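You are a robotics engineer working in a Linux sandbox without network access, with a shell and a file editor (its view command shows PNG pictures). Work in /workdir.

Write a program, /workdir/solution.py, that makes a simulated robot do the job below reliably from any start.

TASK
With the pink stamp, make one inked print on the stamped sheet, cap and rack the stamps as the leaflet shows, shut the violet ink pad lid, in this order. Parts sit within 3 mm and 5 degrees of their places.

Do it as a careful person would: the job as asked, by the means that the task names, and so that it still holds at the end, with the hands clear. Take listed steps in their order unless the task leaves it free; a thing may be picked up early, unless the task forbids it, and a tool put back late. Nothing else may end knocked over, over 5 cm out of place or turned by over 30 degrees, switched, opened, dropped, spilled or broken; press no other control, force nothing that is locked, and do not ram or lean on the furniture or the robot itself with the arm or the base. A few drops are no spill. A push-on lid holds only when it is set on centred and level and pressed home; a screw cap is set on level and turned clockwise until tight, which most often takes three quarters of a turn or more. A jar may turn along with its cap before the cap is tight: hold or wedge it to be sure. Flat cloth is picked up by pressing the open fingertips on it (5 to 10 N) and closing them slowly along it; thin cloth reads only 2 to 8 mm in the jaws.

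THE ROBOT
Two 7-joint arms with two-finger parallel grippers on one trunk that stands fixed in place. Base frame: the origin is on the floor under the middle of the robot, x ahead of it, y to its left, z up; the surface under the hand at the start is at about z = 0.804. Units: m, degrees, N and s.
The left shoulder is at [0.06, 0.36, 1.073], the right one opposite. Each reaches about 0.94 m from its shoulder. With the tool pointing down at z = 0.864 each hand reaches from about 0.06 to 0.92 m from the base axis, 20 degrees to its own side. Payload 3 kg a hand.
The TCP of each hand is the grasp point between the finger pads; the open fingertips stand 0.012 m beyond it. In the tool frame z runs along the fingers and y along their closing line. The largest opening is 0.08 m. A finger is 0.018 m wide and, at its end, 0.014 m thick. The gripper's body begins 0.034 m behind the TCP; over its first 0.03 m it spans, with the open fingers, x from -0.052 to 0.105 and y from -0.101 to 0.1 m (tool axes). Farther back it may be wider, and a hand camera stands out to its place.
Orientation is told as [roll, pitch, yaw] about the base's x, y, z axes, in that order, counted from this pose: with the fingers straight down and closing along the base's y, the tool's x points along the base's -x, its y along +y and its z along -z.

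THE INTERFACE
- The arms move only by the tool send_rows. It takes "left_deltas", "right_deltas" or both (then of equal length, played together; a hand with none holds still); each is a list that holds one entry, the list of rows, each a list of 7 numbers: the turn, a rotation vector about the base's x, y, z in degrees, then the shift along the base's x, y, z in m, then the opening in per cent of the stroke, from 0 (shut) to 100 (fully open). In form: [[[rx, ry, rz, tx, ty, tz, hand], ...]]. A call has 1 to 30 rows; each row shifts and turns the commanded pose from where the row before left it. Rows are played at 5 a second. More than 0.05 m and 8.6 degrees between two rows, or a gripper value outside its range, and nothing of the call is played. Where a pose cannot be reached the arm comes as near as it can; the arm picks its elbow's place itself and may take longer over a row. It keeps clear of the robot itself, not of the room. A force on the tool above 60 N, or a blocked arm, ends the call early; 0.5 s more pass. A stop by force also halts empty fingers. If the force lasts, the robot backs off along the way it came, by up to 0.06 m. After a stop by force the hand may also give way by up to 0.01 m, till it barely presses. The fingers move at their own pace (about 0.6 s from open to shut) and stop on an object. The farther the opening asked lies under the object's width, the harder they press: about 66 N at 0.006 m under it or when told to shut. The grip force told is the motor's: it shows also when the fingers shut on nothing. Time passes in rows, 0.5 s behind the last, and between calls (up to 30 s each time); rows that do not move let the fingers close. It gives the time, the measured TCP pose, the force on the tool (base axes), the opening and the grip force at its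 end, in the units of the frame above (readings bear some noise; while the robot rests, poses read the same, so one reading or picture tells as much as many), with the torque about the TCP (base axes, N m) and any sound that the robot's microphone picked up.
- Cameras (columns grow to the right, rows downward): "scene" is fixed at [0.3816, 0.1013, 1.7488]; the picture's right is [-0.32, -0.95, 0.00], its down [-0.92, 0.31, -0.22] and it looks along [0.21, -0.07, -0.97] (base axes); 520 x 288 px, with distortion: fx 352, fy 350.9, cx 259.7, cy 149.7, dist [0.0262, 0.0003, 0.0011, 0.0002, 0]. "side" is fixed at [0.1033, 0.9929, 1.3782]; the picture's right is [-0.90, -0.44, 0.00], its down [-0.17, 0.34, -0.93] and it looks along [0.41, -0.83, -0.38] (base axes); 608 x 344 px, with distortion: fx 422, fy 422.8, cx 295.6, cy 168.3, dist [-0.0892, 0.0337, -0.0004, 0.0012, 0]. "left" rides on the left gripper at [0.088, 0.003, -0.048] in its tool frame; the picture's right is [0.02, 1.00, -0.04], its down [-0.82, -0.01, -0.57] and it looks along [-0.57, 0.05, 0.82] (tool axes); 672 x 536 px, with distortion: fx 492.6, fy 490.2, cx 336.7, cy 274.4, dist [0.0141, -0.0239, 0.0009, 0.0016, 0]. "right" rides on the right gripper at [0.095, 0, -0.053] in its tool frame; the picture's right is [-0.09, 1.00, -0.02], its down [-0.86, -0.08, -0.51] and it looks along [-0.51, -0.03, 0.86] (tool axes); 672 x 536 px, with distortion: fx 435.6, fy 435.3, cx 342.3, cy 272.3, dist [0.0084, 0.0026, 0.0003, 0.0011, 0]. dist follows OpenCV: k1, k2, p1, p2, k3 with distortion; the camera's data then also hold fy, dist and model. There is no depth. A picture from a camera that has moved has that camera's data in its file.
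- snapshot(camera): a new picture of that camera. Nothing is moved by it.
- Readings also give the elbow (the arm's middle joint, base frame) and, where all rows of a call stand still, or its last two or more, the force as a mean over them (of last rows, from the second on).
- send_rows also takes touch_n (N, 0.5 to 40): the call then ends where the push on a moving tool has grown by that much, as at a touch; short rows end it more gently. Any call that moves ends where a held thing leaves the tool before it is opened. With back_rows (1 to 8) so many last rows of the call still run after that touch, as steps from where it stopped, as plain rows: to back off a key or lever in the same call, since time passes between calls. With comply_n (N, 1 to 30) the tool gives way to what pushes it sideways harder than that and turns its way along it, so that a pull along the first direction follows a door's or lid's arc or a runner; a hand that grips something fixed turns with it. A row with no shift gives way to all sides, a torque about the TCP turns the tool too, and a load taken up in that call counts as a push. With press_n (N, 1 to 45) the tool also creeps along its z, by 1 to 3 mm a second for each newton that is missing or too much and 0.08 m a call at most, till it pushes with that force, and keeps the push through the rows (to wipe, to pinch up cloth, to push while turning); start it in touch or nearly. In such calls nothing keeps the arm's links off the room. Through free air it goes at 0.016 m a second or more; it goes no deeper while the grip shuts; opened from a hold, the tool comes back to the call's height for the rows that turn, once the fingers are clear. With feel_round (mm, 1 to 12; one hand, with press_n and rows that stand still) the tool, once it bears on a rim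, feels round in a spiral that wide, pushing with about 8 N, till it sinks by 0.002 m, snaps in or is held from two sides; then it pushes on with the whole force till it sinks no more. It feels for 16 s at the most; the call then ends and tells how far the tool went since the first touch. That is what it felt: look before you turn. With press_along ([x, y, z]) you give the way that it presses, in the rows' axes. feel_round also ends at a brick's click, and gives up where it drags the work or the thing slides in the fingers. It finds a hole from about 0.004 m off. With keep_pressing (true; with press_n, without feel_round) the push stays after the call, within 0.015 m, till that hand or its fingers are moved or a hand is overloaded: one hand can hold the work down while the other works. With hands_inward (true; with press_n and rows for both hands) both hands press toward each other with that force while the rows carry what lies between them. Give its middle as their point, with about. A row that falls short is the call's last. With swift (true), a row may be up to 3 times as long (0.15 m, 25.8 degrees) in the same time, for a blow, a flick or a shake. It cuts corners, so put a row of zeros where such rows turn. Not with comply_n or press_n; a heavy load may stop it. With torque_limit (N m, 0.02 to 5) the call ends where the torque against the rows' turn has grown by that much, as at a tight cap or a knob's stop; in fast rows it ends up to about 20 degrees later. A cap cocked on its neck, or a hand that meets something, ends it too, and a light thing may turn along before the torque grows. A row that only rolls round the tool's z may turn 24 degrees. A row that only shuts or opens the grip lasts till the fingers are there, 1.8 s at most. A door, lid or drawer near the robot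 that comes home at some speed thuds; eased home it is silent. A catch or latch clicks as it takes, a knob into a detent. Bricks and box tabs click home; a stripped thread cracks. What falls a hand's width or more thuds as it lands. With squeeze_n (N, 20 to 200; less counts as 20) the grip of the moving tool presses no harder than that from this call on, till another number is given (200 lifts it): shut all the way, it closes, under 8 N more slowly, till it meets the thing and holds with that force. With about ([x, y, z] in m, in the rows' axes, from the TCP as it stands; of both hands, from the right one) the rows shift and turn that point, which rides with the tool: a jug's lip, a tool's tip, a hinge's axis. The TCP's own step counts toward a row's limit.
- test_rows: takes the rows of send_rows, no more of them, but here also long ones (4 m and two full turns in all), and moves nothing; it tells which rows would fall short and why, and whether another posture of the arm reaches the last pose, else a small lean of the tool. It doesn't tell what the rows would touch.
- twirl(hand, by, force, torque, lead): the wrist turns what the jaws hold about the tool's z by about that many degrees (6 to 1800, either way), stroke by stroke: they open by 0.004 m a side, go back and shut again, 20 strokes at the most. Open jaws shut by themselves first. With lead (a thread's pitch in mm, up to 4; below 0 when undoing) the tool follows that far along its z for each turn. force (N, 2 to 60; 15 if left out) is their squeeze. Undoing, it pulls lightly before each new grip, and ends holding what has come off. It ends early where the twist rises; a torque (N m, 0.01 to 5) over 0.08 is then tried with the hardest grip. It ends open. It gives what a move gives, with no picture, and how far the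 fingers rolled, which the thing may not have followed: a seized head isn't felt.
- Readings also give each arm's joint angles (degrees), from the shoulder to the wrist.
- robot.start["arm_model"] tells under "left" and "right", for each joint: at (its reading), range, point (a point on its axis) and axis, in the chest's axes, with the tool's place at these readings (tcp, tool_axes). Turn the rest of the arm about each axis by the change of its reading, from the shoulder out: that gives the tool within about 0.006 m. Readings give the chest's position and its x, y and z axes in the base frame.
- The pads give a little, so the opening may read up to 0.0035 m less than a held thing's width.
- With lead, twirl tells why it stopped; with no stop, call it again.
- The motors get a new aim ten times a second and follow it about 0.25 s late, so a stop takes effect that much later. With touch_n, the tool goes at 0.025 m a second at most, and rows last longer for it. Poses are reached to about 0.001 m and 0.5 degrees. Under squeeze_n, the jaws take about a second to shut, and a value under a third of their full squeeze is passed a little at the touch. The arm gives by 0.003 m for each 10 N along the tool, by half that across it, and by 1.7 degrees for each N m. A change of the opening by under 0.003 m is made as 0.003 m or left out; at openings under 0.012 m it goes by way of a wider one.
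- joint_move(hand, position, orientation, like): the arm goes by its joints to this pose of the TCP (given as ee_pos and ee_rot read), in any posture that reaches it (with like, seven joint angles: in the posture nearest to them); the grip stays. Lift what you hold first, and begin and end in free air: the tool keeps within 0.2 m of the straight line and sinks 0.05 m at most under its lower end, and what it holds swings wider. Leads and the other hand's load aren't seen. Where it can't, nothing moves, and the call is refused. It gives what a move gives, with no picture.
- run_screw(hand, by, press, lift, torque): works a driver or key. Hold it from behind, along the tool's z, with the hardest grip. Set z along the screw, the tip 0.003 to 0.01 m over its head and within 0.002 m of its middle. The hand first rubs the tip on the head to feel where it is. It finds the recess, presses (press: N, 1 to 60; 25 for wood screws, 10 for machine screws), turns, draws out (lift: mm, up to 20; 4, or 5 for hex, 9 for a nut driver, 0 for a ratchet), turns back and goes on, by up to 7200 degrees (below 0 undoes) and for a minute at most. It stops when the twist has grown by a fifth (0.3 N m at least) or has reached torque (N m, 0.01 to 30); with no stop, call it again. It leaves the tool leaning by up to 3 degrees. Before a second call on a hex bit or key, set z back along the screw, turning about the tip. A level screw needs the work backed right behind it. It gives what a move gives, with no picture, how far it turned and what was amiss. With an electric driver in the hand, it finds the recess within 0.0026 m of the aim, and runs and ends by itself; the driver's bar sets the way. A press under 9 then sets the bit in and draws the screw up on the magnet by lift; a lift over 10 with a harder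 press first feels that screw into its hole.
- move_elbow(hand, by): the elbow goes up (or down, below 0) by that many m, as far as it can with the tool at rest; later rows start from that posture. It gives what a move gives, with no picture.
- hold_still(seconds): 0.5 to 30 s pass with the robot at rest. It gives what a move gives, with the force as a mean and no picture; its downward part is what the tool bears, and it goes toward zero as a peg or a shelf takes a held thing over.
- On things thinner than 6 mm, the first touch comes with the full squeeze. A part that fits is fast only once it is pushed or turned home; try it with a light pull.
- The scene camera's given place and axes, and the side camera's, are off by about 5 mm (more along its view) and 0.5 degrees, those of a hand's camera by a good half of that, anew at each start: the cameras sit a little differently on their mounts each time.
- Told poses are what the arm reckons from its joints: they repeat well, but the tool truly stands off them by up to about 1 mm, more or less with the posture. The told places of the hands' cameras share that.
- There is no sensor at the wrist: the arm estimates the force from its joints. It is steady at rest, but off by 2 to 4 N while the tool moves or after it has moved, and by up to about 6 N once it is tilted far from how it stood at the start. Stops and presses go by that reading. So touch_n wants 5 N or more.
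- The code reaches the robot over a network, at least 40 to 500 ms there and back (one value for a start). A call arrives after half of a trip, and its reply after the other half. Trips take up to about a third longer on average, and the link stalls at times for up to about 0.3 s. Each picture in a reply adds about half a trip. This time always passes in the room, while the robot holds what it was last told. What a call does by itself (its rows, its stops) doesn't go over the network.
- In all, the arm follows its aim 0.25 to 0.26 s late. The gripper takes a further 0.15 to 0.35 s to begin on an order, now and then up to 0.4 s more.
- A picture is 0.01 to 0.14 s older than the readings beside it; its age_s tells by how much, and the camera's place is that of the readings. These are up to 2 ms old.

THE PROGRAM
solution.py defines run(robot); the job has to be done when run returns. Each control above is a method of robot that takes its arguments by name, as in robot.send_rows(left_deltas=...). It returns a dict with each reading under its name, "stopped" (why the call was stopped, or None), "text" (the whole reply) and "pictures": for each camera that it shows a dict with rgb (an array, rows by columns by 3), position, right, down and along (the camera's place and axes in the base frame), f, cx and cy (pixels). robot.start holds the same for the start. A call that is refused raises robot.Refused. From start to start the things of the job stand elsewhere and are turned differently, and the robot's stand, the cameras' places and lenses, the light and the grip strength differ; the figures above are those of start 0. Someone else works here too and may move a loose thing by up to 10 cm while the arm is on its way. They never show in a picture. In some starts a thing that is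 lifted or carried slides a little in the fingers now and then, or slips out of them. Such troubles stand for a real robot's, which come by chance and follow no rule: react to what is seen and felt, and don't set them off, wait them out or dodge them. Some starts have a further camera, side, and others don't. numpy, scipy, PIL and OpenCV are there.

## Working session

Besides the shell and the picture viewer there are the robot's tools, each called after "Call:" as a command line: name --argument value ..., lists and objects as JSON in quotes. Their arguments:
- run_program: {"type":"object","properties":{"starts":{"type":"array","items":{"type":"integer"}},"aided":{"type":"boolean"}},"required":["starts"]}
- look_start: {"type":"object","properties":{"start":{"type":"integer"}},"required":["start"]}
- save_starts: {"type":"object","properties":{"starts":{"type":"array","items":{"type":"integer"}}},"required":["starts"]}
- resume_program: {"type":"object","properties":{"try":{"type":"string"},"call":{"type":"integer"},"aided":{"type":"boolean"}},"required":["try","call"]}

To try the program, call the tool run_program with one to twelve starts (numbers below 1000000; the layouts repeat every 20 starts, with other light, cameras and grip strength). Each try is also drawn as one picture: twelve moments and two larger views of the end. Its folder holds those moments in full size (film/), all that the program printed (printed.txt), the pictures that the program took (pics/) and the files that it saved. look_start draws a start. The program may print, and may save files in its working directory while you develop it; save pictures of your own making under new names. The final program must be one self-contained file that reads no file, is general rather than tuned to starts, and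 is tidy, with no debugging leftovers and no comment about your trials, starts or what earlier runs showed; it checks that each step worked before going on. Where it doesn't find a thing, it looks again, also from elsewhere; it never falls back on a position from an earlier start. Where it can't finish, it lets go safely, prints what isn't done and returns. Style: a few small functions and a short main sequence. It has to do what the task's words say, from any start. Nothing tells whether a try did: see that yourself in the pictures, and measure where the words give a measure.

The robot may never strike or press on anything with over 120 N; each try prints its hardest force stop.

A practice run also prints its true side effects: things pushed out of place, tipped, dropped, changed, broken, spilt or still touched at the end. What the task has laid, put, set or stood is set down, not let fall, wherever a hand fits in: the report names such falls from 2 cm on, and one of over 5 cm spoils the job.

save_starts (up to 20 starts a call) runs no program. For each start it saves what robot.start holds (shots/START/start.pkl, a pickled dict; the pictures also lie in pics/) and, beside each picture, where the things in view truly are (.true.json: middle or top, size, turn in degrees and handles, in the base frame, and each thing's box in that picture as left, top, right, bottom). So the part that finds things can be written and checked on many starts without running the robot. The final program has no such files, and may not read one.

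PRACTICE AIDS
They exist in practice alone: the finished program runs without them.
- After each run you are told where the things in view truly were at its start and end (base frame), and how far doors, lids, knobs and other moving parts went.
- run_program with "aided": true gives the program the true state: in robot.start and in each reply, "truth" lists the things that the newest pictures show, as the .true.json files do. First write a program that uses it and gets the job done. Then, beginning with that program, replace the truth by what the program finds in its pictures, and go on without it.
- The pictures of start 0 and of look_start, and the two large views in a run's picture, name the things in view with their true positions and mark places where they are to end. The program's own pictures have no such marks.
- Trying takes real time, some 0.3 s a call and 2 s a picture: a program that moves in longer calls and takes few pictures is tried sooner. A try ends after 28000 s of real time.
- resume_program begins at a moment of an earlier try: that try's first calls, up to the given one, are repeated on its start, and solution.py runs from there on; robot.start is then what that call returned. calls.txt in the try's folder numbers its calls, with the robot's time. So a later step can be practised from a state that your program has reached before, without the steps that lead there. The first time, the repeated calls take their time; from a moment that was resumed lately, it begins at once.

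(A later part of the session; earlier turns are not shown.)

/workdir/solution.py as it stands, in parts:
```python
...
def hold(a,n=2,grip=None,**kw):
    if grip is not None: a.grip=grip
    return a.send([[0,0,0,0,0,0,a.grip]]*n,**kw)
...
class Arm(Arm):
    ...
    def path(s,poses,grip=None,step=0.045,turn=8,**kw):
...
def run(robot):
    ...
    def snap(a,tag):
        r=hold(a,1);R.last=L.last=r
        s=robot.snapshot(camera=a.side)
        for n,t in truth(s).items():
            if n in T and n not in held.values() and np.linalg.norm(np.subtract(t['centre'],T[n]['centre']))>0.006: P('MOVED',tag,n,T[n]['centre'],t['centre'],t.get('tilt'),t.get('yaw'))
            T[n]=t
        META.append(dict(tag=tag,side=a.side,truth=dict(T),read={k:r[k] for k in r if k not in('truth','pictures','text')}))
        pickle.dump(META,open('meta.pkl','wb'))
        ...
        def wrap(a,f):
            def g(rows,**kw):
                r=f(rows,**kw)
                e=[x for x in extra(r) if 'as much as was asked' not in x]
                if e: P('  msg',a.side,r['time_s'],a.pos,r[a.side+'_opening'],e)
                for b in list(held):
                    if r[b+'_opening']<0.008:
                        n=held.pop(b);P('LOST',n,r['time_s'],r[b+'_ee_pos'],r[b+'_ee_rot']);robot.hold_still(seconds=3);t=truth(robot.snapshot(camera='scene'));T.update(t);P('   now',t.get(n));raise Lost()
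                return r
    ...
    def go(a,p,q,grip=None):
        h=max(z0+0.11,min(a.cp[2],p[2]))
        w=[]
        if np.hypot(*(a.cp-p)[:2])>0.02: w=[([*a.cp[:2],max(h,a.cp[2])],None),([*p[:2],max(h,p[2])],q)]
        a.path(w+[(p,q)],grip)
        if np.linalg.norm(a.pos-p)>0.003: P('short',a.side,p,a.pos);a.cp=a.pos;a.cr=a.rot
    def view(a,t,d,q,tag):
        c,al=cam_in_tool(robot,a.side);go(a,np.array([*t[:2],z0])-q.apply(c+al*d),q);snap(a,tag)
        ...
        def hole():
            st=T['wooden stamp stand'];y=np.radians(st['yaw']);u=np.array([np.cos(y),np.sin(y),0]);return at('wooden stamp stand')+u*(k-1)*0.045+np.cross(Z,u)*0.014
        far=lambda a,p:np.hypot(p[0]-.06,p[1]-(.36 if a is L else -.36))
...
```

Call:
run_program --starts '[13,14]' --aided true

```text
start 13: the program ran to its end; ended at 282 s after 204 calls; force stops 0; side effects: none; picture: runs/008_start13/film.png
truly, at the start (base frame, m): pink stamp middle [0.624, -0.156, 0.824], turned -77.0 degrees; stamped sheet middle [0.579, -0.451, 0.809], its own corners [[0.506, -0.326, 0.811], [0.455, -0.532, 0.809], [0.654, -0.579, 0.812], [0.701, -0.369, 0.809]], 100% lying open; wooden stamp stand middle [0.722, -0.142, 0.82], turned -106.0 degrees; teal stamp middle [0.644, -0.042, 0.824], turned 75.0 degrees; cream stamp middle [0.652, -0.108, 0.824], turned 90.0 degrees; pink stamp cap middle [0.587, -0.046, 0.814], turned -97.0 degrees; teal stamp cap middle [0.561, -0.141, 0.814], turned -95.0 degrees; cream stamp cap middle [0.601, 0.001, 0.814], turned -95.0 degrees; violet ink pad lid middle [0.608, -0.273, 0.82], turned to 169.6 degrees (shut 0.0, open 178.0); blank white sheet middle [0.696, 0.212, 0.809], its own corners [[0.639, 0.327, 0.811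], [0.608, 0.12, 0.812], [0.754, 0.098, 0.809], [0.785, 0.305, 0.809]], 100% lying open; violet ink pad middle [0.559, -0.239, 0.814], turned -126.0 degrees; red ink pad lid middle [0.833, 0.189, 0.82], turned to -0.0 degrees (shut 0.0, open 178.0); red ink pad middle [0.832, 0.189, 0.814], turned -152.0 degrees; yellow slip middle [0.718, 0.443, 0.809], its own corners [[0.687, 0.528, 0.811], [0.648, 0.386, 0.809], [0.749, 0.358, 0.812], [0.789, 0.5, 0.809]], 100% lying open
truly, at the end (base frame, m): pink stamp middle [0.748, -0.1, 0.839], turned -93.0 degrees; stamped sheet middle [0.579, -0.451, 0.809], its own corners [[0.506, -0.326, 0.811], [0.455, -0.532, 0.809], [0.654, -0.579, 0.812], [0.701, -0.369, 0.809]], 100% lying open; wooden stamp stand middle [0.722, -0.143, 0.82], turned -107.0 degrees; teal stamp middle [0.734, -0.146, 0.843], turned 75.0 degrees; cream stamp middle [0.721, -0.192, 0.843], turned 90.0 degrees; pink stamp cap middle [0.454, -0.029, 0.814], turned 41.0 degrees; teal stamp cap middle [0.734, -0.146, 0.829], turned -31.0 degrees; cream stamp cap middle [0.721, -0.192, 0.829], turned -30.0 degrees; violet ink pad lid middle [0.608, -0.274, 0.82], turned to 169.7 degrees (shut 0.0, open 178.0); violet ink pad middle [0.559, -0.239, 0.814], turned -126.0 degrees; blank white sheet middle [0.696, 0.212, 0.809], its own corners [[0.639, 0.327, 0.811], [0.608, 0.12, 0.812], [0.754, 0.098, 0.809], [0.785, 0.305, 0.809]], 100% lying open; yellow slip middle [0.718, 0.443, 0.809], its own corners [[0.687, 0.528, 0.811], [0.648, 0.386, 0.809], [0.749, 0.358, 0.812], [0.789, 0.5, 0.809]], 100% lying open
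truly, parts that move: violet ink pad lid turns from 0 (shut) to 178 (open) degrees: 169.6 at the start, 169.6 to 169.7 on the way, 169.7 at the end; red ink pad lid turns from 0 (shut) to 178 (open) degrees: -0 at the start, -0 to -0 on the way, -0 at the end

start 14: the program ran to its end; ended at 281 s after 206 calls; force stops 0; side effects: none; picture: runs/008_start14/film.png
truly, at the start (base frame, m): pink stamp middle [0.574, -0.033, 0.821], turned -64.0 degrees; stamped sheet middle [0.615, -0.32, 0.805], its own corners [[0.512, -0.22, 0.807], [0.518, -0.432, 0.805], [0.723, -0.423, 0.809], [0.711, -0.209, 0.805]], 100% lying open; wooden stamp stand middle [0.659, 0.01, 0.817], turned -78.0 degrees; teal stamp middle [0.582, 0.107, 0.821], turned 84.0 degrees; cream stamp middle [0.582, 0.015, 0.821], turned 97.0 degrees; pink stamp cap middle [0.514, 0.066, 0.81], turned -84.0 degrees; teal stamp cap middle [0.515, -0.003, 0.81], turned -86.0 degrees; cream stamp cap middle [0.518, 0.117, 0.81], turned -88.0 degrees; violet ink pad lid middle [0.634, -0.137, 0.816], turned to 169.6 degrees (shut 0.0, open 178.0); blank white sheet middle [0.55, 0.35, 0.805], its own corners [[0.464, 0.445, 0.808], [0.489, 0.237, 0.809], [0.636, 0.255, 0.805], [0.61, 0.463, 0.805]], 100% lying open; red ink pad lid middle [0.68, 0.357, 0.817], turned to -0.0 degrees (shut 0.0, open 178.0); violet ink pad middle [0.575, -0.148, 0.81], turned -80.0 degrees; red ink pad middle [0.68, 0.356, 0.81], turned -89.0 degrees; stamp stand leaflet middle [0.839, -0.077, 0.931], turned -82.0 degrees; yellow slip middle [0.509, 0.578, 0.805], its own corners [[0.456, 0.651, 0.808], [0.456, 0.503, 0.805], [0.561, 0.504, 0.809], [0.561, 0.652, 0.805]], 100% lying open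; sponge middle [0.849, 0.311, 0.821]
truly, at the end (base frame, m): pink stamp middle [0.662, 0.059, 0.839], turned -64.0 degrees; stamped sheet middle [0.615, -0.32, 0.805], its own corners [[0.512, -0.22, 0.808], [0.518, -0.432, 0.805], [0.723, -0.423, 0.809], [0.711, -0.209, 0.805]], 100% lying open; wooden stamp stand middle [0.66, 0.011, 0.817], turned -78.0 degrees; teal stamp middle [0.673, 0.013, 0.839], turned 85.0 degrees; cream stamp middle [0.682, -0.033, 0.839], turned 91.0 degrees; pink stamp cap middle [0.662, 0.059, 0.825], turned 17.0 degrees; teal stamp cap middle [0.673, 0.013, 0.825], turned -157.0 degrees; cream stamp cap middle [0.682, -0.033, 0.825], turned 20.0 degrees; violet ink pad lid middle [0.634, -0.137, 0.816], turned to 169.7 degrees (shut 0.0, open 178.0); blank white sheet middle [0.55, 0.35, 0.805], its own corners [[0.464, 0.445, 0.808], [0.489, 0.237, 0.809], [0.636, 0.255, 0.805], [0.61, 0.463, 0.805]], 100% lying open; violet ink pad middle [0.575, -0.148, 0.81], turned -80.0 degrees; red ink pad lid middle [0.68, 0.357, 0.817], turned to -0.0 degrees (shut 0.0, open 178.0); red ink pad middle [0.68, 0.356, 0.81], turned -89.0 degrees
truly, parts that move: violet ink pad lid turns from 0 (shut) to 178 (open) degrees: 169.6 at the start, 169.6 to 169.7 on the way, 169.7 at the end; red ink pad lid turns from 0 (shut) to 178 (open) degrees: -0 at the start, -0 to -0 on the way, -0 at the end
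```

```bash
cd /workdir; cut -c1-260 runs/008*/log.txt
```

```text
  rel pink stamp [ -0.4  -0.7 -16.1] 179 0.0163
  rel pink stamp [ -0.2  -0.1 -16.2] 179 0.0161
short right [ 0.579 -0.451  0.908] [ 0.5781 -0.4511  0.9037]
  rel pink stamp [ -0.7  -0.8 -16.4] 179 0.0161
  rel pink stamp cap [ 1.3  0.2 -9.5] 0 0.0252
  rel pink stamp [ -0.3  -0.1 -16.1] 90 0.0158
  rel pink stamp cap [ 1.3 -0.4 -8.6] 90 0.0252
  msg right 113.6 [ 0.4593 -0.0173  0.9873] 0.0158 ['the right tool went since the first touch: [-0.001, 0.0108, -0.0005]', 'stopped in row 5 (right hand): it sank and bears again, or is held from two sides; the commanded pose is now the measured one']
gap 0.0393 [-0.1, 1.6, -3.4] [3.1, -2.0, 3.9]
MOVED capped pink pink stamp cap [0.459, 0.004, 0.988] [0.462, 0.016, 0.986] 107 -2.0
  msg right 125.3 [ 0.4607 -0.1012  0.9888] 0.0158 ['heard: thud']
MOVED hole pink pink stamp cap [0.462, 0.016, 0.986] [0.454, -0.029, 0.814] 180 41.0
  rel pink stamp [  1.3  -0.6 -15.9] 176 0.0158
rack z 0.054299999999999904
MOVED racked pink pink stamp [0.749, -0.104, 0.912] [0.748, -0.1, 0.839] 180 -93.0
racked {'name': 'pink stamp', 'centre': [0.748, -0.1, 0.839], 'size': [0.024, 0.024, 0.032], 'yaw': -93.0, 'tilt': 180, 'foot_top_z': [0.823, 0.855]} [ 0.74854499 -0.10405949  0.808     ]
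  rel teal stamp [ -0.6  -0.1 -15.2] 180 0.0163
short left [ 0.561 -0.141  0.893] [ 0.562  -0.1314  0.8923]
  rel teal stamp cap [-0.4  0.2 -7.7] 0 0.0252
  rel teal stamp [  0.1   0.1 -15.4] 90 0.0163
  rel teal stamp cap [ 0.1 -0.  -7.9] 90 0.0252
  msg right 185.5 [ 0.4637 -0.0078  0.9874] 0.0163 ['the right tool went since the first touch: [0.0023, 0.0123, -0.0003]', 'heard: snap', 'stopped in row 5 (right hand): it sank and bears again, or is held from two sides; the commanded pose is now the measure
gap 0.030399999999999996 [0.7, 1.6, -4.1] [0.1, -0.4, 1.9]
MOVED capped teal teal stamp cap [0.46, 0.004, 0.988] [0.464, 0.017, 0.987] 90 0.0
MOVED hole teal teal stamp cap [0.464, 0.017, 0.987] [0.735, -0.149, 0.902] 180 -30.0
  rel teal stamp [  0.3  -0.8 -11.1] 180 0.0163
rack z 0.05469999999999997
MOVED racked teal teal stamp [0.735, -0.149, 0.916] [0.734, -0.146, 0.843] 180 75.0
MOVED racked teal teal stamp cap [0.735, -0.149, 0.902] [0.734, -0.146, 0.829] 180 -31.0
racked {'name': 'teal stamp', 'centre': [0.734, -0.146, 0.843], 'size': [0.024, 0.024, 0.032], 'yaw': 75.0, 'tilt': 180, 'foot_top_z': [0.827, 0.859]} [ 0.73538827 -0.1470932   0.808     ]
  rel cream stamp [  0.3  -0.1 -15.8] 180 0.0163
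short left [0.601 0.002 0.893] [0.6043 0.0122 0.892 ]
  rel cream stamp cap [-0.4 -0.2 -7.3] 0 0.0252
  rel cream stamp [  0.4  -0.  -17.8] 90 0.0158
  rel cream stamp cap [-0.  -0.  -8.4] 90 0.025
  msg right 256.8 [ 0.4623 -0.0156  0.9862] 0.0158 ['the right tool went since the first touch: [0.0015, 0.0097, -0.0016]', 'heard: snap', 'stopped in row 5 (right hand): it sank and bears again, or is held from two sides; the commanded pose is now the measure
gap 0.0372 [0.7, 1.6, -2.6] [-1.4, -2.1, 1.7]
MOVED capped cream cream stamp cap [0.46, 0.004, 0.988] [0.462, 0.017, 0.986] 90 0.0
MOVED hole cream cream stamp cap [0.462, 0.017, 0.986] [0.722, -0.19, 0.896] 180 -32.0
  rel cream stamp [ -0.3  -0.3 -18.1] 180 0.0158
rack z 0.061799999999999966
MOVED racked cream cream stamp [0.722, -0.19, 0.91] [0.721, -0.192, 0.843] 180 90.0
MOVED racked cream cream stamp cap [0.722, -0.19, 0.896] [0.721, -0.192, 0.829] 180 -30.0
racked {'name': 'cream stamp', 'centre': [0.721, -0.192, 0.843], 'size': [0.024, 0.024, 0.032], 'yaw': 90.0, 'tilt': 180, 'foot_top_z': [0.827, 0.859]} [ 0.72223154 -0.19012692  0.808     ]
  rel pink stamp [ -0.3  -0.5 -15.7] 180 0.0163
  rel pink stamp [ -0.6  -1.1 -15.5] 179 0.0163
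short right [ 0.615 -0.32   0.905] [ 0.6143 -0.3207  0.9006]
  rel pink stamp [ -0.8  -0.7 -17.1] 179 0.0161
  rel pink stamp cap [-1.5 -0.4 -8.2] 0 0.0253
  rel pink stamp [ -0.2   0.5 -17.5] 90 0.0161
  rel pink stamp cap [-1.2 -0.4 -8.6] 90 0.0253
  msg right 107.6 [ 0.4625 -0.0181  0.9848] 0.0161 ['the right tool went since the first touch: [0.0007, 0.0048, -0.0006]', 'heard: snap', 'stopped in row 5 (right hand): it sank and bears again, or is held from two sides; the commanded pose is now the measure
gap 0.0397 [-0.8, 0.1, 0.7] [3.7, -1.9, 3.6]
MOVED capped pink pink stamp cap [0.461, 0.004, 0.986] [0.463, 0.014, 0.985] 90 0.0
MOVED hole pink pink stamp cap [0.463, 0.014, 0.985] [0.664, 0.057, 0.892] 180 18.0
  rel pink stamp [ -0.4  -0.5 -18.4] 180 0.0161
rack z 0.0615
MOVED racked pink pink stamp [0.663, 0.057, 0.906] [0.661, 0.059, 0.839] 180 -65.0
MOVED racked pink pink stamp cap [0.664, 0.057, 0.892] [0.661, 0.059, 0.825] 180 17.0
racked {'name': 'pink stamp', 'centre': [0.661, 0.059, 0.839], 'size': [0.024, 0.024, 0.032], 'yaw': -65.0, 'tilt': 180, 'foot_top_z': [0.823, 0.855]} [0.66333804 0.05692741 0.805     ]
short left [0.582 0.107 0.89 ] [0.5838 0.1166 0.8888]
  rel teal stamp [  0.1  -0.2 -15.6] 180 0.0163
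  rel teal stamp cap [-0.9 -0.2 -8.5] 1 0.0253
  rel teal stamp [ -0.1   0.3 -15.2] 90 0.0163
  rel teal stamp cap [-1.5  0.1 -7.8] 90 0.025
  msg left 178.0 [0.4622 0.0163 0.9844] 0.0163 ['the left tool went since the first touch: [0.0006, -0.0048, -0.0012]', 'heard: snap', 'stopped in row 5 (left hand): it sank and bears again, or is held from two sides; the commanded pose is now the measured one
gap 0.0373 [-1.2, -0.4, 1.5] [4.0, -1.4, 5.3]
MOVED capped teal teal stamp cap [0.461, -0.005, 0.986] [0.462, -0.013, 0.984] 90 -180.0
MOVED hole teal teal stamp cap [0.462, -0.013, 0.984] [0.672, 0.013, 0.896] 180 -157.0
  rel teal stamp [ -0.2  -0.3 -15.4] 180 0.0163
rack z 0.049699999999999966
MOVED racked teal teal stamp [0.672, 0.013, 0.91] [0.673, 0.013, 0.839] 180 85.0
MOVED racked teal teal stamp cap [0.672, 0.013, 0.896] [0.673, 0.013, 0.825] 180 -157.0
racked {'name': 'teal stamp', 'centre': [0.673, 0.013, 0.839], 'size': [0.024, 0.024, 0.032], 'yaw': 85.0, 'tilt': 180, 'foot_top_z': [0.823, 0.855]} [0.67369407 0.01391076 0.805     ]
short right [0.582 0.015 0.89 ] [0.5832 0.0064 0.8872]
MOVED above cream stamp cream stamp [0.582, 0.015, 0.821] [0.571, 0.104, 0.821] 180 97.0
  rel cream stamp [ -0.2  -0.2 -17.1] 180 0.0162
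  rel cream stamp cap [ 0.1 -0.  -9.2] 0 0.025
  rel cream stamp [  0.7   0.7 -15.6] 90 0.0162
  rel cream stamp cap [-0.2 -0.  -9.4] 90 0.025
  msg right 256.9 [ 0.4641 -0.0146  0.9824] 0.0162 ['the right tool went since the first touch: [0.0039, 0.0137, -0.0013]', 'heard: snap', 'stopped in row 5 (right hand): it sank and bears again, or is held from two sides; the commanded pose is now the measure
gap 0.0377 [-1.8, 1.6, 1.2] [3.3, -2.7, 5.2]
MOVED capped cream cream stamp cap [0.46, 0.003, 0.985] [0.463, 0.015, 0.983] 89 2.0
MOVED hole cream cream stamp cap [0.463, 0.015, 0.983] [0.682, -0.031, 0.895] 177 25.0
  rel cream stamp [ -0.   -0.6 -16.6] 177 0.0162
rack z 0.05999999999999994
MOVED racked cream cream stamp [0.683, -0.031, 0.908] [0.682, -0.033, 0.839] 180 91.0
MOVED racked cream cream stamp cap [0.682, -0.031, 0.895] [0.682, -0.033, 0.825] 180 20.0
racked {'name': 'cream stamp', 'centre': [0.682, -0.033, 0.839], 'size': [0.024, 0.024, 0.032], 'yaw': 91.0, 'tilt': 180, 'foot_top_z': [0.823, 0.855]} [ 0.68305009 -0.03010588  0.805     ]
```

```bash
cd /workdir
python3 - <<'E'
s=open('solution.py').read()
s=s.replace("        a.path(w+[(p,q)],grip)\n","        a.path(w+[(p,q)],grip)\n        if np.linalg.norm(a.pos-p)>0.002: hold(a,3)\n")
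s=s.replace("(k-1)*0.045+np.cross(Z,u)*0.014","(k-1)*0.047+np.cross(Z,u)*0.0135")
s=s.replace("if n in T and n not in held.values() and","if n in T and not any(n.startswith(h[:6]) for h in held.values()) and not tag.startswith('racked') and")
s=s.replace("a.side+'_opening'],e)","a.side+'_opening'],[x[:75] for x in e])")
open('solution.py','w').write(s)
E
cp solution.py dev/collect.py
```

```text
(no output)
```

Call:
run_program --starts '[1,2,3,4,5,6,10,12,18,19]' --aided true

```text
start 1: the program ran to its end; ended at 312 s after 225 calls; force stops 0; side effects: none; picture: runs/009_start1/film.png
truly, at the start (base frame, m): pink stamp middle [0.619, 0.081, 0.821], turned -62.0 degrees; stamped sheet middle [0.638, -0.232, 0.805], its own corners [[0.543, -0.124, 0.807], [0.532, -0.336, 0.805], [0.737, -0.344, 0.809], [0.742, -0.129, 0.805]], 100% lying open; wooden stamp stand middle [0.733, 0.094, 0.817], turned -94.0 degrees; teal stamp middle [0.638, 0.196, 0.821], turned 80.0 degrees; cream stamp middle [0.631, 0.137, 0.821], turned 91.0 degrees; pink stamp cap middle [0.555, 0.178, 0.81], turned -82.0 degrees; teal stamp cap middle [0.562, 0.092, 0.81], turned -90.0 degrees; cream stamp cap middle [0.579, 0.246, 0.81], turned -94.0 degrees; violet ink pad lid middle [0.68, -0.067, 0.821], turned to 160.8 degrees (shut 0.0, open 178.0); blank white sheet middle [0.625, 0.441, 0.805], its own corners [[0.547, 0.543, 0.808], [0.556, 0.333, 0.809], [0.704, 0.339, 0.805], [0.694, 0.549, 0.805]], 100% lying open; violet ink pad middle [0.627, -0.04, 0.81], turned -117.0 degrees; red ink pad lid middle [0.776, 0.445, 0.817], turned to -0.0 degrees (shut 0.0, open 178.0); red ink pad middle [0.776, 0.444, 0.81], turned -83.0 degrees
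truly, at the end (base frame, m): pink stamp middle [0.749, 0.141, 0.839], turned -65.0 degrees; stamped sheet middle [0.638, -0.232, 0.805], its own corners [[0.543, -0.124, 0.808], [0.532, -0.336, 0.805], [0.737, -0.344, 0.809], [0.742, -0.129, 0.805]], 100% lying open; wooden stamp stand middle [0.733, 0.094, 0.817], turned -94.0 degrees; teal stamp middle [0.745, 0.094, 0.839], turned 78.0 degrees; cream stamp middle [0.742, 0.046, 0.839], turned 85.0 degrees; pink stamp cap middle [0.749, 0.141, 0.825], turned -19.0 degrees; teal stamp cap middle [0.745, 0.094, 0.825], turned 171.0 degrees; cream stamp cap middle [0.742, 0.046, 0.825], turned -10.0 degrees; violet ink pad lid middle [0.68, -0.067, 0.821], turned to 160.9 degrees (shut 0.0, open 178.0); blank white sheet middle [0.625, 0.441, 0.805], its own corners [[0.547, 0.543, 0.808], [0.556, 0.333, 0.809], [0.704, 0.339, 0.805], [0.694, 0.549, 0.805]], 100% lying open
truly, parts that move: violet ink pad lid turns from 0 (shut) to 178 (open) degrees: 160.8 at the start, 160.8 to 160.9 on the way, 160.9 at the end; red ink pad lid turns from 0 (shut) to 178 (open) degrees: -0 at the start, -0 to -0 on the way, -0 at the end

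start 2: the program ran to its end; ended at 136 s after 95 calls; force stops 0; side effects: stamp pink is still touched; picture: runs/009_start2/film.png
truly, at the start (base frame, m): pink stamp middle [0.699, -0.044, 0.822], turned -55.0 degrees; stamped sheet middle [0.795, -0.317, 0.806], its own corners [[0.675, -0.237, 0.808], [0.721, -0.445, 0.806], [0.92, -0.398, 0.809], [0.869, -0.19, 0.806]], 100% lying open; wooden stamp stand middle [0.762, 0.035, 0.818], turned -73.0 degrees; teal stamp middle [0.676, 0.09, 0.822], turned 100.0 degrees; cream stamp middle [0.683, 0.013, 0.822], turned 103.0 degrees; pink stamp cap middle [0.624, 0.044, 0.811], turned -75.0 degrees; teal stamp cap middle [0.64, -0.034, 0.811], turned -70.0 degrees; cream stamp cap middle [0.608, 0.108, 0.811], turned -82.0 degrees; violet ink pad lid middle [0.749, -0.096, 0.821], turned to 162.7 degrees (shut 0.0, open 178.0); violet ink pad middle [0.718, -0.146, 0.811], turned -32.0 degrees; blank white sheet middle [0.605, 0.329, 0.806], its own corners [[0.503, 0.406, 0.809], [0.567, 0.207, 0.809], [0.708, 0.252, 0.806], [0.643, 0.452, 0.806]], 100% lying open; red ink pad lid middle [0.754, 0.375, 0.818], turned to -0.0 degrees (shut 0.0, open 178.0); red ink pad middle [0.755, 0.374, 0.811], turned -31.0 degrees; sponge middle [0.88, 0.334, 0.822]; stamp stand leaflet middle [0.976, -0.051, 0.938], turned -72.0 degrees; yellow slip middle [0.522, 0.545, 0.806], its own corners [[0.456, 0.607, 0.809], [0.484, 0.462, 0.806], [0.587, 0.482, 0.809], [0.559, 0.628, 0.806]], 100% lying open
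truly, at the end (base frame, m): pink stamp middle [0.38, -0.34, 1.033], turned -73.0 degrees; stamped sheet middle [0.795, -0.317, 0.806], its own corners [[0.675, -0.237, 0.808], [0.721, -0.445, 0.806], [0.92, -0.398, 0.809], [0.869, -0.19, 0.806]], 100% lying open; wooden stamp stand middle [0.762, 0.035, 0.818], turned -73.0 degrees; teal stamp middle [0.676, 0.09, 0.822], turned 100.0 degrees; cream stamp middle [0.615, 0.027, 0.822], turned 102.0 degrees; pink stamp cap middle [0.624, 0.05, 0.811], turned -80.0 degrees; teal stamp cap middle [0.64, -0.034, 0.811], turned -70.0 degrees; cream stamp cap middle [0.608, 0.108, 0.811], turned -82.0 degrees; violet ink pad lid middle [0.751, -0.096, 0.82], turned to 163.1 degrees (shut 0.0, open 178.0); violet ink pad middle [0.72, -0.146, 0.811], turned -32.0 degrees; blank white sheet middle [0.605, 0.329, 0.806], its own corners [[0.503, 0.406, 0.809], [0.567, 0.207, 0.809], [0.708, 0.252, 0.806], [0.643, 0.452, 0.806]], 100% lying open; stamp stand leaflet middle [0.976, -0.051, 0.938], turned -72.0 degrees; red ink pad lid middle [0.754, 0.375, 0.818], turned to -0.0 degrees (shut 0.0, open 178.0); red ink pad middle [0.755, 0.374, 0.811], turned -31.0 degrees; sponge middle [0.88, 0.334, 0.822]
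truly, parts that move: violet ink pad lid turns from 0 (shut) to 178 (open) degrees: 162.7 at the start, 162.7 to 163.1 on the way, 163.1 at the end; red ink pad lid turns from 0 (shut) to 178 (open) degrees: -0 at the start, -0 to -0 on the way, -0 at the end

start 3: the program ran to its end; ended at 339 s after 213 calls; force stops 1, the hardest at 64 N; side effects: none; picture: runs/009_start3/film.png
truly, at the start (base frame, m): pink stamp middle [0.611, -0.125, 0.809], turned -73.0 degrees; stamped sheet middle [0.617, -0.414, 0.793], its own corners [[0.528, -0.301, 0.795], [0.507, -0.513, 0.793], [0.711, -0.53, 0.796], [0.727, -0.316, 0.793]], 100% lying open; wooden stamp stand middle [0.7, -0.069, 0.805], turned -112.0 degrees; teal stamp middle [0.63, 0.003, 0.809], turned 79.0 degrees; cream stamp middle [0.627, -0.051, 0.809], turned 90.0 degrees; pink stamp cap middle [0.566, -0.018, 0.798], turned -93.0 degrees; teal stamp cap middle [0.553, -0.1, 0.798], turned -91.0 degrees; cream stamp cap middle [0.577, 0.06, 0.798], turned -95.0 degrees; violet ink pad lid middle [0.634, -0.229, 0.808], turned to 160.8 degrees (shut 0.0, open 178.0); blank white sheet middle [0.637, 0.259, 0.793], its own corners [[0.563, 0.364, 0.796], [0.563, 0.154, 0.796], [0.711, 0.154, 0.793], [0.711, 0.364, 0.793]], 100% lying open; violet ink pad middle [0.581, -0.203, 0.798], turned -118.0 degrees; red ink pad lid middle [0.778, 0.258, 0.805], turned to -0.0 degrees (shut 0.0, open 178.0); red ink pad middle [0.779, 0.257, 0.798], turned -39.0 degrees; stamp stand leaflet middle [0.882, -0.056, 0.923], turned -89.0 degrees
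truly, at the end (base frame, m): 
truly, parts that move: violet ink pad lid turns from 0 (shut) to 178 (open) degrees: 160.8 at the start, 160.8 to 160.9 on the way, 160.9 at the end; red ink pad lid turns from 0 (shut) to 178 (open) degrees: -0 at the start, -0 to -0 on the way, -0 at the end

start 4: the program ran to its end; ended at 438 s after 227 calls; force stops 0; side effects: none; picture: runs/009_start4/film.png
truly, at the start (base frame, m): pink stamp middle [0.639, 0.034, 0.816], turned -49.0 degrees; stamped sheet middle [0.73, -0.239, 0.8], its own corners [[0.611, -0.157, 0.802], [0.653, -0.365, 0.8], [0.853, -0.322, 0.803], [0.806, -0.113, 0.8]], 100% lying open; wooden stamp stand middle [0.733, 0.102, 0.812], turned -75.0 degrees; teal stamp middle [0.627, 0.168, 0.816], turned 93.0 degrees; cream stamp middle [0.647, 0.117, 0.816], turned 114.0 degrees; pink stamp cap middle [0.554, 0.114, 0.805], turned -69.0 degrees; teal stamp cap middle [0.577, 0.049, 0.805], turned -77.0 degrees; cream stamp cap middle [0.556, 0.197, 0.805], turned -71.0 degrees; violet ink pad lid middle [0.696, -0.052, 0.816], turned to 159.6 degrees (shut 0.0, open 178.0); blank white sheet middle [0.553, 0.411, 0.8], its own corners [[0.452, 0.49, 0.802], [0.513, 0.289, 0.803], [0.654, 0.332, 0.8], [0.594, 0.533, 0.8]], 100% lying open; red ink pad lid middle [0.691, 0.433, 0.812], turned to -0.0 degrees (shut 0.0, open 178.0); red ink pad middle [0.69, 0.432, 0.805], turned -126.0 degrees; violet ink pad middle [0.638, -0.057, 0.805], turned -86.0 degrees; yellow slip middle [0.475, 0.629, 0.8], its own corners [[0.411, 0.693, 0.803], [0.435, 0.547, 0.8], [0.539, 0.565, 0.803], [0.514, 0.71, 0.8]], 100% lying open
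truly, at the end (base frame, m): pink stamp middle [0.734, 0.151, 0.831], turned -50.0 degrees; stamped sheet middle [0.73, -0.239, 0.8], its own corners [[0.611, -0.157, 0.802], [0.653, -0.365, 0.8], [0.853, -0.323, 0.803], [0.806, -0.113, 0.8]], 100% lying open; wooden stamp stand middle [0.733, 0.102, 0.812], turned -75.0 degrees; teal stamp middle [0.738, 0.103, 0.838], turned 93.0 degrees; cream stamp middle [0.758, 0.059, 0.831], turned 116.0 degrees; pink stamp cap middle [0.459, -0.057, 0.805], turned -12.0 degrees; teal stamp cap middle [0.745, 0.105, 0.826], turned -162.0 degrees; cream stamp cap middle [0.589, -0.222, 0.805], turned 98.0 degrees; violet ink pad lid middle [0.696, -0.052, 0.816], turned to 159.8 degrees (shut 0.0, open 178.0); blank white sheet middle [0.553, 0.411, 0.8], its own corners [[0.452, 0.49, 0.802], [0.513, 0.289, 0.803], [0.654, 0.332, 0.8], [0.594, 0.533, 0.8]], 100% lying open; yellow slip middle [0.475, 0.629, 0.8], its own corners [[0.411, 0.693, 0.803], [0.435, 0.547, 0.8], [0.539, 0.565, 0.803], [0.514, 0.71, 0.8]], 100% lying open; red ink pad lid middle [0.691, 0.433, 0.812], turned to -0.0 degrees (shut 0.0, open 178.0); red ink pad middle [0.69, 0.432, 0.805], turned -126.0 degrees
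truly, parts that move: violet ink pad lid turns from 0 (shut) to 178 (open) degrees: 159.6 at the start, 159.6 to 159.8 on the way, 159.8 at the end; red ink pad lid turns from 0 (shut) to 178 (open) degrees: -0 at the start, -0 to -0 on the way, -0 at the end

start 5: the program ran to its end; ended at 374 s after 226 calls; force stops 0; side effects: none; picture: runs/009_start5/film.png
truly, at the start (base frame, m): pink stamp middle [0.674, 0.023, 0.816], turned -56.0 degrees; stamped sheet middle [0.766, -0.251, 0.801], its own corners [[0.646, -0.169, 0.803], [0.689, -0.378, 0.8], [0.889, -0.334, 0.804], [0.841, -0.124, 0.8]], 100% lying open; wooden stamp stand middle [0.74, 0.091, 0.812], turned -90.0 degrees; teal stamp middle [0.662, 0.15, 0.816], turned 96.0 degrees; cream stamp middle [0.664, 0.096, 0.816], turned 96.0 degrees; pink stamp cap middle [0.6, 0.113, 0.805], turned -76.0 degrees; teal stamp cap middle [0.619, 0.028, 0.805], turned -74.0 degrees; cream stamp cap middle [0.602, 0.2, 0.805], turned -89.0 degrees; violet ink pad lid middle [0.79, -0.134, 0.817], turned to 158.9 degrees (shut 0.0, open 178.0); blank white sheet middle [0.585, 0.398, 0.801], its own corners [[0.484, 0.477, 0.803], [0.545, 0.276, 0.804], [0.687, 0.319, 0.8], [0.625, 0.52, 0.8]], 100% lying open; red ink pad lid middle [0.71, 0.44, 0.812], turned to -0.0 degrees (shut 0.0, open 178.0); red ink pad middle [0.711, 0.44, 0.805], turned -52.0 degrees; violet ink pad middle [0.753, -0.087, 0.805], turned -143.0 degrees
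truly, at the end (base frame, m): pink stamp middle [0.752, 0.139, 0.834], turned -51.0 degrees; stamped sheet middle [0.766, -0.251, 0.801], its own corners [[0.646, -0.169, 0.803], [0.689, -0.378, 0.8], [0.889, -0.334, 0.804], [0.841, -0.124, 0.8]], 100% lying open; wooden stamp stand middle [0.74, 0.091, 0.812], turned -90.0 degrees; teal stamp middle [0.752, 0.091, 0.834], turned 98.0 degrees; cream stamp middle [0.753, 0.043, 0.834], turned 97.0 degrees; pink stamp cap middle [0.752, 0.139, 0.82], turned -10.0 degrees; teal stamp cap middle [0.752, 0.091, 0.82], turned 164.0 degrees; cream stamp cap middle [0.753, 0.043, 0.82], turned 179.0 degrees; violet ink pad lid middle [0.79, -0.134, 0.817], turned to 159.0 degrees (shut 0.0, open 178.0); blank white sheet middle [0.585, 0.398, 0.801], its own corners [[0.484, 0.477, 0.803], [0.545, 0.276, 0.804], [0.687, 0.319, 0.8], [0.625, 0.52, 0.8]], 100% lying open; yellow slip middle [0.505, 0.615, 0.801], its own corners [[0.441, 0.679, 0.803], [0.466, 0.533, 0.8], [0.57, 0.552, 0.804], [0.544, 0.697, 0.8]], 100% lying open; red ink pad lid middle [0.71, 0.44, 0.812], turned to -0.0 degrees (shut 0.0, open 178.0); red ink pad middle [0.711, 0.44, 0.805], turned -52.0 degrees
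truly, parts that move: violet ink pad lid turns from 0 (shut) to 178 (open) degrees: 158.9 at the start, 158.9 to 159 on the way, 159 at the end; red ink pad lid turns from 0 (shut) to 178 (open) degrees: -0 at the start, -0 to -0 on the way, -0 at the end

start 6: the program ran to its end; ended at 306 s after 224 calls; force stops 0; side effects: none; picture: runs/009_start6/film.png
truly, at the start (base frame, m): pink stamp middle [0.645, -0.037, 0.812], turned -62.0 degrees; stamped sheet middle [0.71, -0.318, 0.796], its own corners [[0.599, -0.226, 0.798], [0.622, -0.437, 0.796], [0.825, -0.413, 0.799], [0.797, -0.2, 0.796]], 100% lying open; wooden stamp stand middle [0.75, 0.069, 0.808], turned -80.0 degrees; teal stamp middle [0.644, 0.087, 0.812], turned 86.0 degrees; cream stamp middle [0.662, 0.042, 0.812], turned 102.0 degrees; pink stamp cap middle [0.58, 0.06, 0.801], turned -82.0 degrees; teal stamp cap middle [0.579, -0.025, 0.801], turned -84.0 degrees; cream stamp cap middle [0.59, 0.139, 0.801], turned -83.0 degrees; violet ink pad lid middle [0.693, -0.103, 0.803], turned to 178.0 degrees (shut 0.0, open 178.0); violet ink pad middle [0.661, -0.153, 0.801], turned -33.0 degrees; blank white sheet middle [0.593, 0.345, 0.796], its own corners [[0.5, 0.433, 0.799], [0.541, 0.228, 0.799], [0.686, 0.257, 0.796], [0.645, 0.463, 0.796]], 100% lying open; red ink pad lid middle [0.742, 0.365, 0.808], turned to -0.0 degrees (shut 0.0, open 178.0)
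truly, at the end (base frame, m): pink stamp middle [0.754, 0.118, 0.83], turned -84.0 degrees; stamped sheet middle [0.71, -0.318, 0.796], its own corners [[0.603, -0.222, 0.798], [0.618, -0.434, 0.796], [0.822, -0.417, 0.799], [0.802, -0.203, 0.796]], 100% lying open; wooden stamp stand middle [0.75, 0.069, 0.808], turned -80.0 degrees; teal stamp middle [0.762, 0.07, 0.827], turned 86.0 degrees; cream stamp middle [0.77, 0.024, 0.83], turned 106.0 degrees; pink stamp cap middle [0.754, 0.118, 0.816], turned -8.0 degrees; teal stamp cap middle [0.458, 0.017, 0.801], turned 167.0 degrees; cream stamp cap middle [0.77, 0.024, 0.816], turned -150.0 degrees; violet ink pad lid middle [0.693, -0.103, 0.803], turned to 178.0 degrees (shut 0.0, open 178.0); blank white sheet middle [0.593, 0.345, 0.796], its own corners [[0.5, 0.433, 0.799], [0.541, 0.228, 0.799], [0.686, 0.257, 0.796], [0.645, 0.463, 0.796]], 100% lying open; yellow slip middle [0.534, 0.569, 0.796], its own corners [[0.476, 0.638, 0.799], [0.488, 0.491, 0.796], [0.592, 0.499, 0.799], [0.581, 0.647, 0.796]], 100% lying open; violet ink pad middle [0.661, -0.153, 0.801], turned -33.0 degrees; red ink pad lid middle [0.742, 0.365, 0.808], turned to -0.0 degrees (shut 0.0, open 178.0); red ink pad middle [0.741, 0.364, 0.801], turned -130.0 degrees
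truly, parts that move: violet ink pad lid turns from 0 (shut) to 178 (open) degrees: 178 at the start, 178 to 178 on the way, 178 at the end; red ink pad lid turns from 0 (shut) to 178 (open) degrees: -0 at the start, -0 to -0 on the way, -0 at the end

start 10: the program ran to its end; ended at 333 s after 227 calls; force stops 0; side effects: none; picture: runs/009_start10/film.png
truly, at the start (base frame, m): pink stamp middle [0.683, -0.079, 0.813], turned -55.0 degrees; stamped sheet middle [0.778, -0.352, 0.797], its own corners [[0.658, -0.273, 0.799], [0.704, -0.48, 0.797], [0.903, -0.433, 0.8], [0.852, -0.225, 0.797]], 100% lying open; wooden stamp stand middle [0.783, -0.032, 0.809], turned -67.0 degrees; teal stamp middle [0.655, 0.052, 0.813], turned 94.0 degrees; cream stamp middle [0.693, 0.01, 0.813], turned 108.0 degrees; pink stamp cap middle [0.607, 0.009, 0.802], turned -75.0 degrees; teal stamp cap middle [0.607, -0.067, 0.802], turned -76.0 degrees; cream stamp cap middle [0.611, 0.099, 0.802], turned -77.0 degrees; violet ink pad lid middle [0.791, -0.193, 0.812], turned to 161.2 degrees (shut 0.0, open 178.0); blank white sheet middle [0.589, 0.294, 0.797], its own corners [[0.486, 0.371, 0.8], [0.551, 0.172, 0.801], [0.691, 0.217, 0.797], [0.627, 0.417, 0.797]], 100% lying open; red ink pad lid middle [0.724, 0.343, 0.809], turned to -0.0 degrees (shut 0.0, open 178.0); red ink pad middle [0.725, 0.343, 0.802], turned -21.0 degrees; violet ink pad middle [0.732, -0.192, 0.802], turned -91.0 degrees; yellow slip middle [0.506, 0.51, 0.797], its own corners [[0.44, 0.573, 0.8], [0.468, 0.427, 0.797], [0.571, 0.447, 0.8], [0.543, 0.593, 0.797]], 100% lying open; desk lamp middle [0.709, 0.584, 1.025], turned -75.0 degrees
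truly, at the end (base frame, m): pink stamp middle [0.777, 0.017, 0.828], turned -53.0 degrees; stamped sheet middle [0.778, -0.352, 0.797], its own corners [[0.658, -0.273, 0.799], [0.704, -0.48, 0.797], [0.903, -0.433, 0.8], [0.852, -0.225, 0.797]], 100% lying open; wooden stamp stand middle [0.783, -0.032, 0.809], turned -67.0 degrees; teal stamp middle [0.795, -0.026, 0.828], turned 97.0 degrees; cream stamp middle [0.813, -0.072, 0.831], turned 107.0 degrees; pink stamp cap middle [0.505, 0.154, 0.802], turned -41.0 degrees; teal stamp cap middle [0.38, 0.109, 0.81], turned 13.0 degrees; cream stamp cap middle [0.813, -0.072, 0.817], turned 34.0 degrees; violet ink pad lid middle [0.791, -0.193, 0.812], turned to 161.3 degrees (shut 0.0, open 178.0); stamp stand leaflet middle [0.962, -0.076, 0.923], turned -76.0 degrees; violet ink pad middle [0.732, -0.192, 0.802], turned -91.0 degrees; yellow slip middle [0.506, 0.51, 0.797], its own corners [[0.44, 0.573, 0.8], [0.468, 0.427, 0.797], [0.571, 0.447, 0.8], [0.543, 0.593, 0.797]], 100% lying open; blank white sheet middle [0.589, 0.294, 0.797], its own corners [[0.486, 0.371, 0.8], [0.551, 0.172, 0.801], [0.691, 0.217, 0.797], [0.627, 0.417, 0.797]], 100% lying open; red ink pad lid middle [0.724, 0.343, 0.809], turned to -0.0 degrees (shut 0.0, open 178.0); red ink pad middle [0.725, 0.343, 0.802], turned -21.0 degrees
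truly, parts that move: violet ink pad lid turns from 0 (shut) to 178 (open) degrees: 161.2 at the start, 161.2 to 161.3 on the way, 161.3 at the end; red ink pad lid turns from 0 (shut) to 178 (open) degrees: -0 at the start, -0 to -0 on the way, -0 at the end

start 12: the program ran to its end; ended at 209 s after 154 calls; force stops 0; side effects: none; picture: runs/009_start12/film.png
truly, at the start (base frame, m): pink stamp middle [0.637, -0.038, 0.816], turned -60.0 degrees; stamped sheet middle [0.647, -0.331, 0.8], its own corners [[0.554, -0.22, 0.802], [0.539, -0.432, 0.8], [0.743, -0.444, 0.803], [0.753, -0.229, 0.8]], 100% lying open; wooden stamp stand middle [0.724, 0.007, 0.812], turned -100.0 degrees; teal stamp middle [0.647, 0.074, 0.816], turned 79.0 degrees; cream stamp middle [0.658, 0.017, 0.816], turned 90.0 degrees; pink stamp cap middle [0.569, 0.056, 0.805], turned -80.0 degrees; teal stamp cap middle [0.57, -0.029, 0.805], turned -91.0 degrees; cream stamp cap middle [0.608, 0.127, 0.805], turned -95.0 degrees; violet ink pad lid middle [0.704, -0.209, 0.816], turned to 159.7 degrees (shut 0.0, open 178.0); violet ink pad middle [0.679, -0.155, 0.805], turned -156.0 degrees; blank white sheet middle [0.649, 0.343, 0.8], its own corners [[0.572, 0.446, 0.803], [0.577, 0.236, 0.803], [0.725, 0.24, 0.8], [0.72, 0.45, 0.8]], 100% lying open; red ink pad lid middle [0.788, 0.343, 0.812], turned to -0.0 degrees (shut 0.0, open 178.0); red ink pad middle [0.788, 0.342, 0.805], turned -115.0 degrees; stamp stand leaflet middle [0.899, 0.033, 0.93], turned -92.0 degrees
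truly, at the end (base frame, m): 
truly, parts that move: violet ink pad lid turns from 0 (shut) to 178 (open) degrees: 159.7 at the start, 159.7 to 159.8 on the way, 159.8 at the end; red ink pad lid turns from 0 (shut) to 178 (open) degrees: -0 at the start, -0 to -0 on the way, -0 at the end

start 18: the program ran to its end; ended at 164 s after 108 calls; force stops 0; side effects: none; picture: runs/009_start18/film.png
truly, at the start (base frame, m): pink stamp middle [0.654, -0.005, 0.809], turned -58.0 degrees; stamped sheet middle [0.738, -0.282, 0.794], its own corners [[0.621, -0.197, 0.796], [0.658, -0.406, 0.794], [0.86, -0.368, 0.797], [0.817, -0.157, 0.794]], 100% lying open; wooden stamp stand middle [0.719, 0.168, 0.805], turned 101.0 degrees; teal stamp middle [0.646, 0.119, 0.809], turned 96.0 degrees; cream stamp middle [0.663, 0.064, 0.809], turned 106.0 degrees; pink stamp cap middle [0.582, 0.087, 0.799], turned -78.0 degrees; teal stamp cap middle [0.602, -0.002, 0.799], turned -74.0 degrees; cream stamp cap middle [0.584, 0.156, 0.799], turned -79.0 degrees; violet ink pad lid middle [0.703, -0.148, 0.803], turned to 173.1 degrees (shut 0.0, open 178.0); blank white sheet middle [0.576, 0.372, 0.794], its own corners [[0.477, 0.454, 0.796], [0.533, 0.251, 0.797], [0.675, 0.291, 0.794], [0.619, 0.493, 0.794]], 100% lying open; violet ink pad middle [0.68, -0.093, 0.798], turned -158.0 degrees; red ink pad lid middle [0.707, 0.394, 0.805], turned to -0.0 degrees (shut 0.0, open 178.0); red ink pad middle [0.708, 0.394, 0.798], turned -62.0 degrees; stamp stand leaflet middle [0.885, 0.139, 0.919], turned -80.0 degrees; yellow slip middle [0.502, 0.591, 0.794], its own corners [[0.439, 0.657, 0.796], [0.461, 0.51, 0.794], [0.565, 0.526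, 0.797], [0.543, 0.672, 0.794]], 100% lying open
truly, at the end (base frame, m): 
truly, parts that move: violet ink pad lid turns from 0 (shut) to 178 (open) degrees: 173.1 at the start, 173.1 to 173.2 on the way, 173.2 at the end; red ink pad lid turns from 0 (shut) to 178 (open) degrees: -0 at the start, -0 to -0 on the way, -0 at the end

start 19: the program ran to its end; ended at 379 s after 225 calls; force stops 0; side effects: none; picture: runs/009_start19/film.png
truly, at the start (base frame, m): pink stamp middle [0.683, 0.008, 0.81], turned -77.0 degrees; stamped sheet middle [0.625, -0.279, 0.794], its own corners [[0.557, -0.152, 0.796], [0.499, -0.356, 0.794], [0.696, -0.409, 0.797], [0.75, -0.201, 0.794]], 100% lying open; wooden stamp stand middle [0.781, 0.053, 0.806], turned -117.0 degrees; teal stamp middle [0.722, 0.138, 0.81], turned 60.0 degrees; cream stamp middle [0.712, 0.065, 0.81], turned 84.0 degrees; pink stamp cap middle [0.646, 0.118, 0.799], turned -97.0 degrees; teal stamp cap middle [0.616, 0.064, 0.799], turned -110.0 degrees; cream stamp cap middle [0.673, 0.179, 0.799], turned -101.0 degrees; violet ink pad lid middle [0.734, -0.088, 0.81], turned to 160.1 degrees (shut 0.0, open 178.0); violet ink pad middle [0.677, -0.104, 0.799], turned -74.0 degrees; stamp stand leaflet middle [0.943, -0.013, 0.923], turned -108.0 degrees
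truly, at the end (base frame, m): 
truly, parts that move: violet ink pad lid turns from 0 (shut) to 178 (open) degrees: 160.1 at the start, 160.1 to 160.2 on the way, 160.2 at the end; red ink pad lid turns from 0 (shut) to 178 (open) degrees: -0 at the start, -0 to -0 on the way, -0 at the end
```

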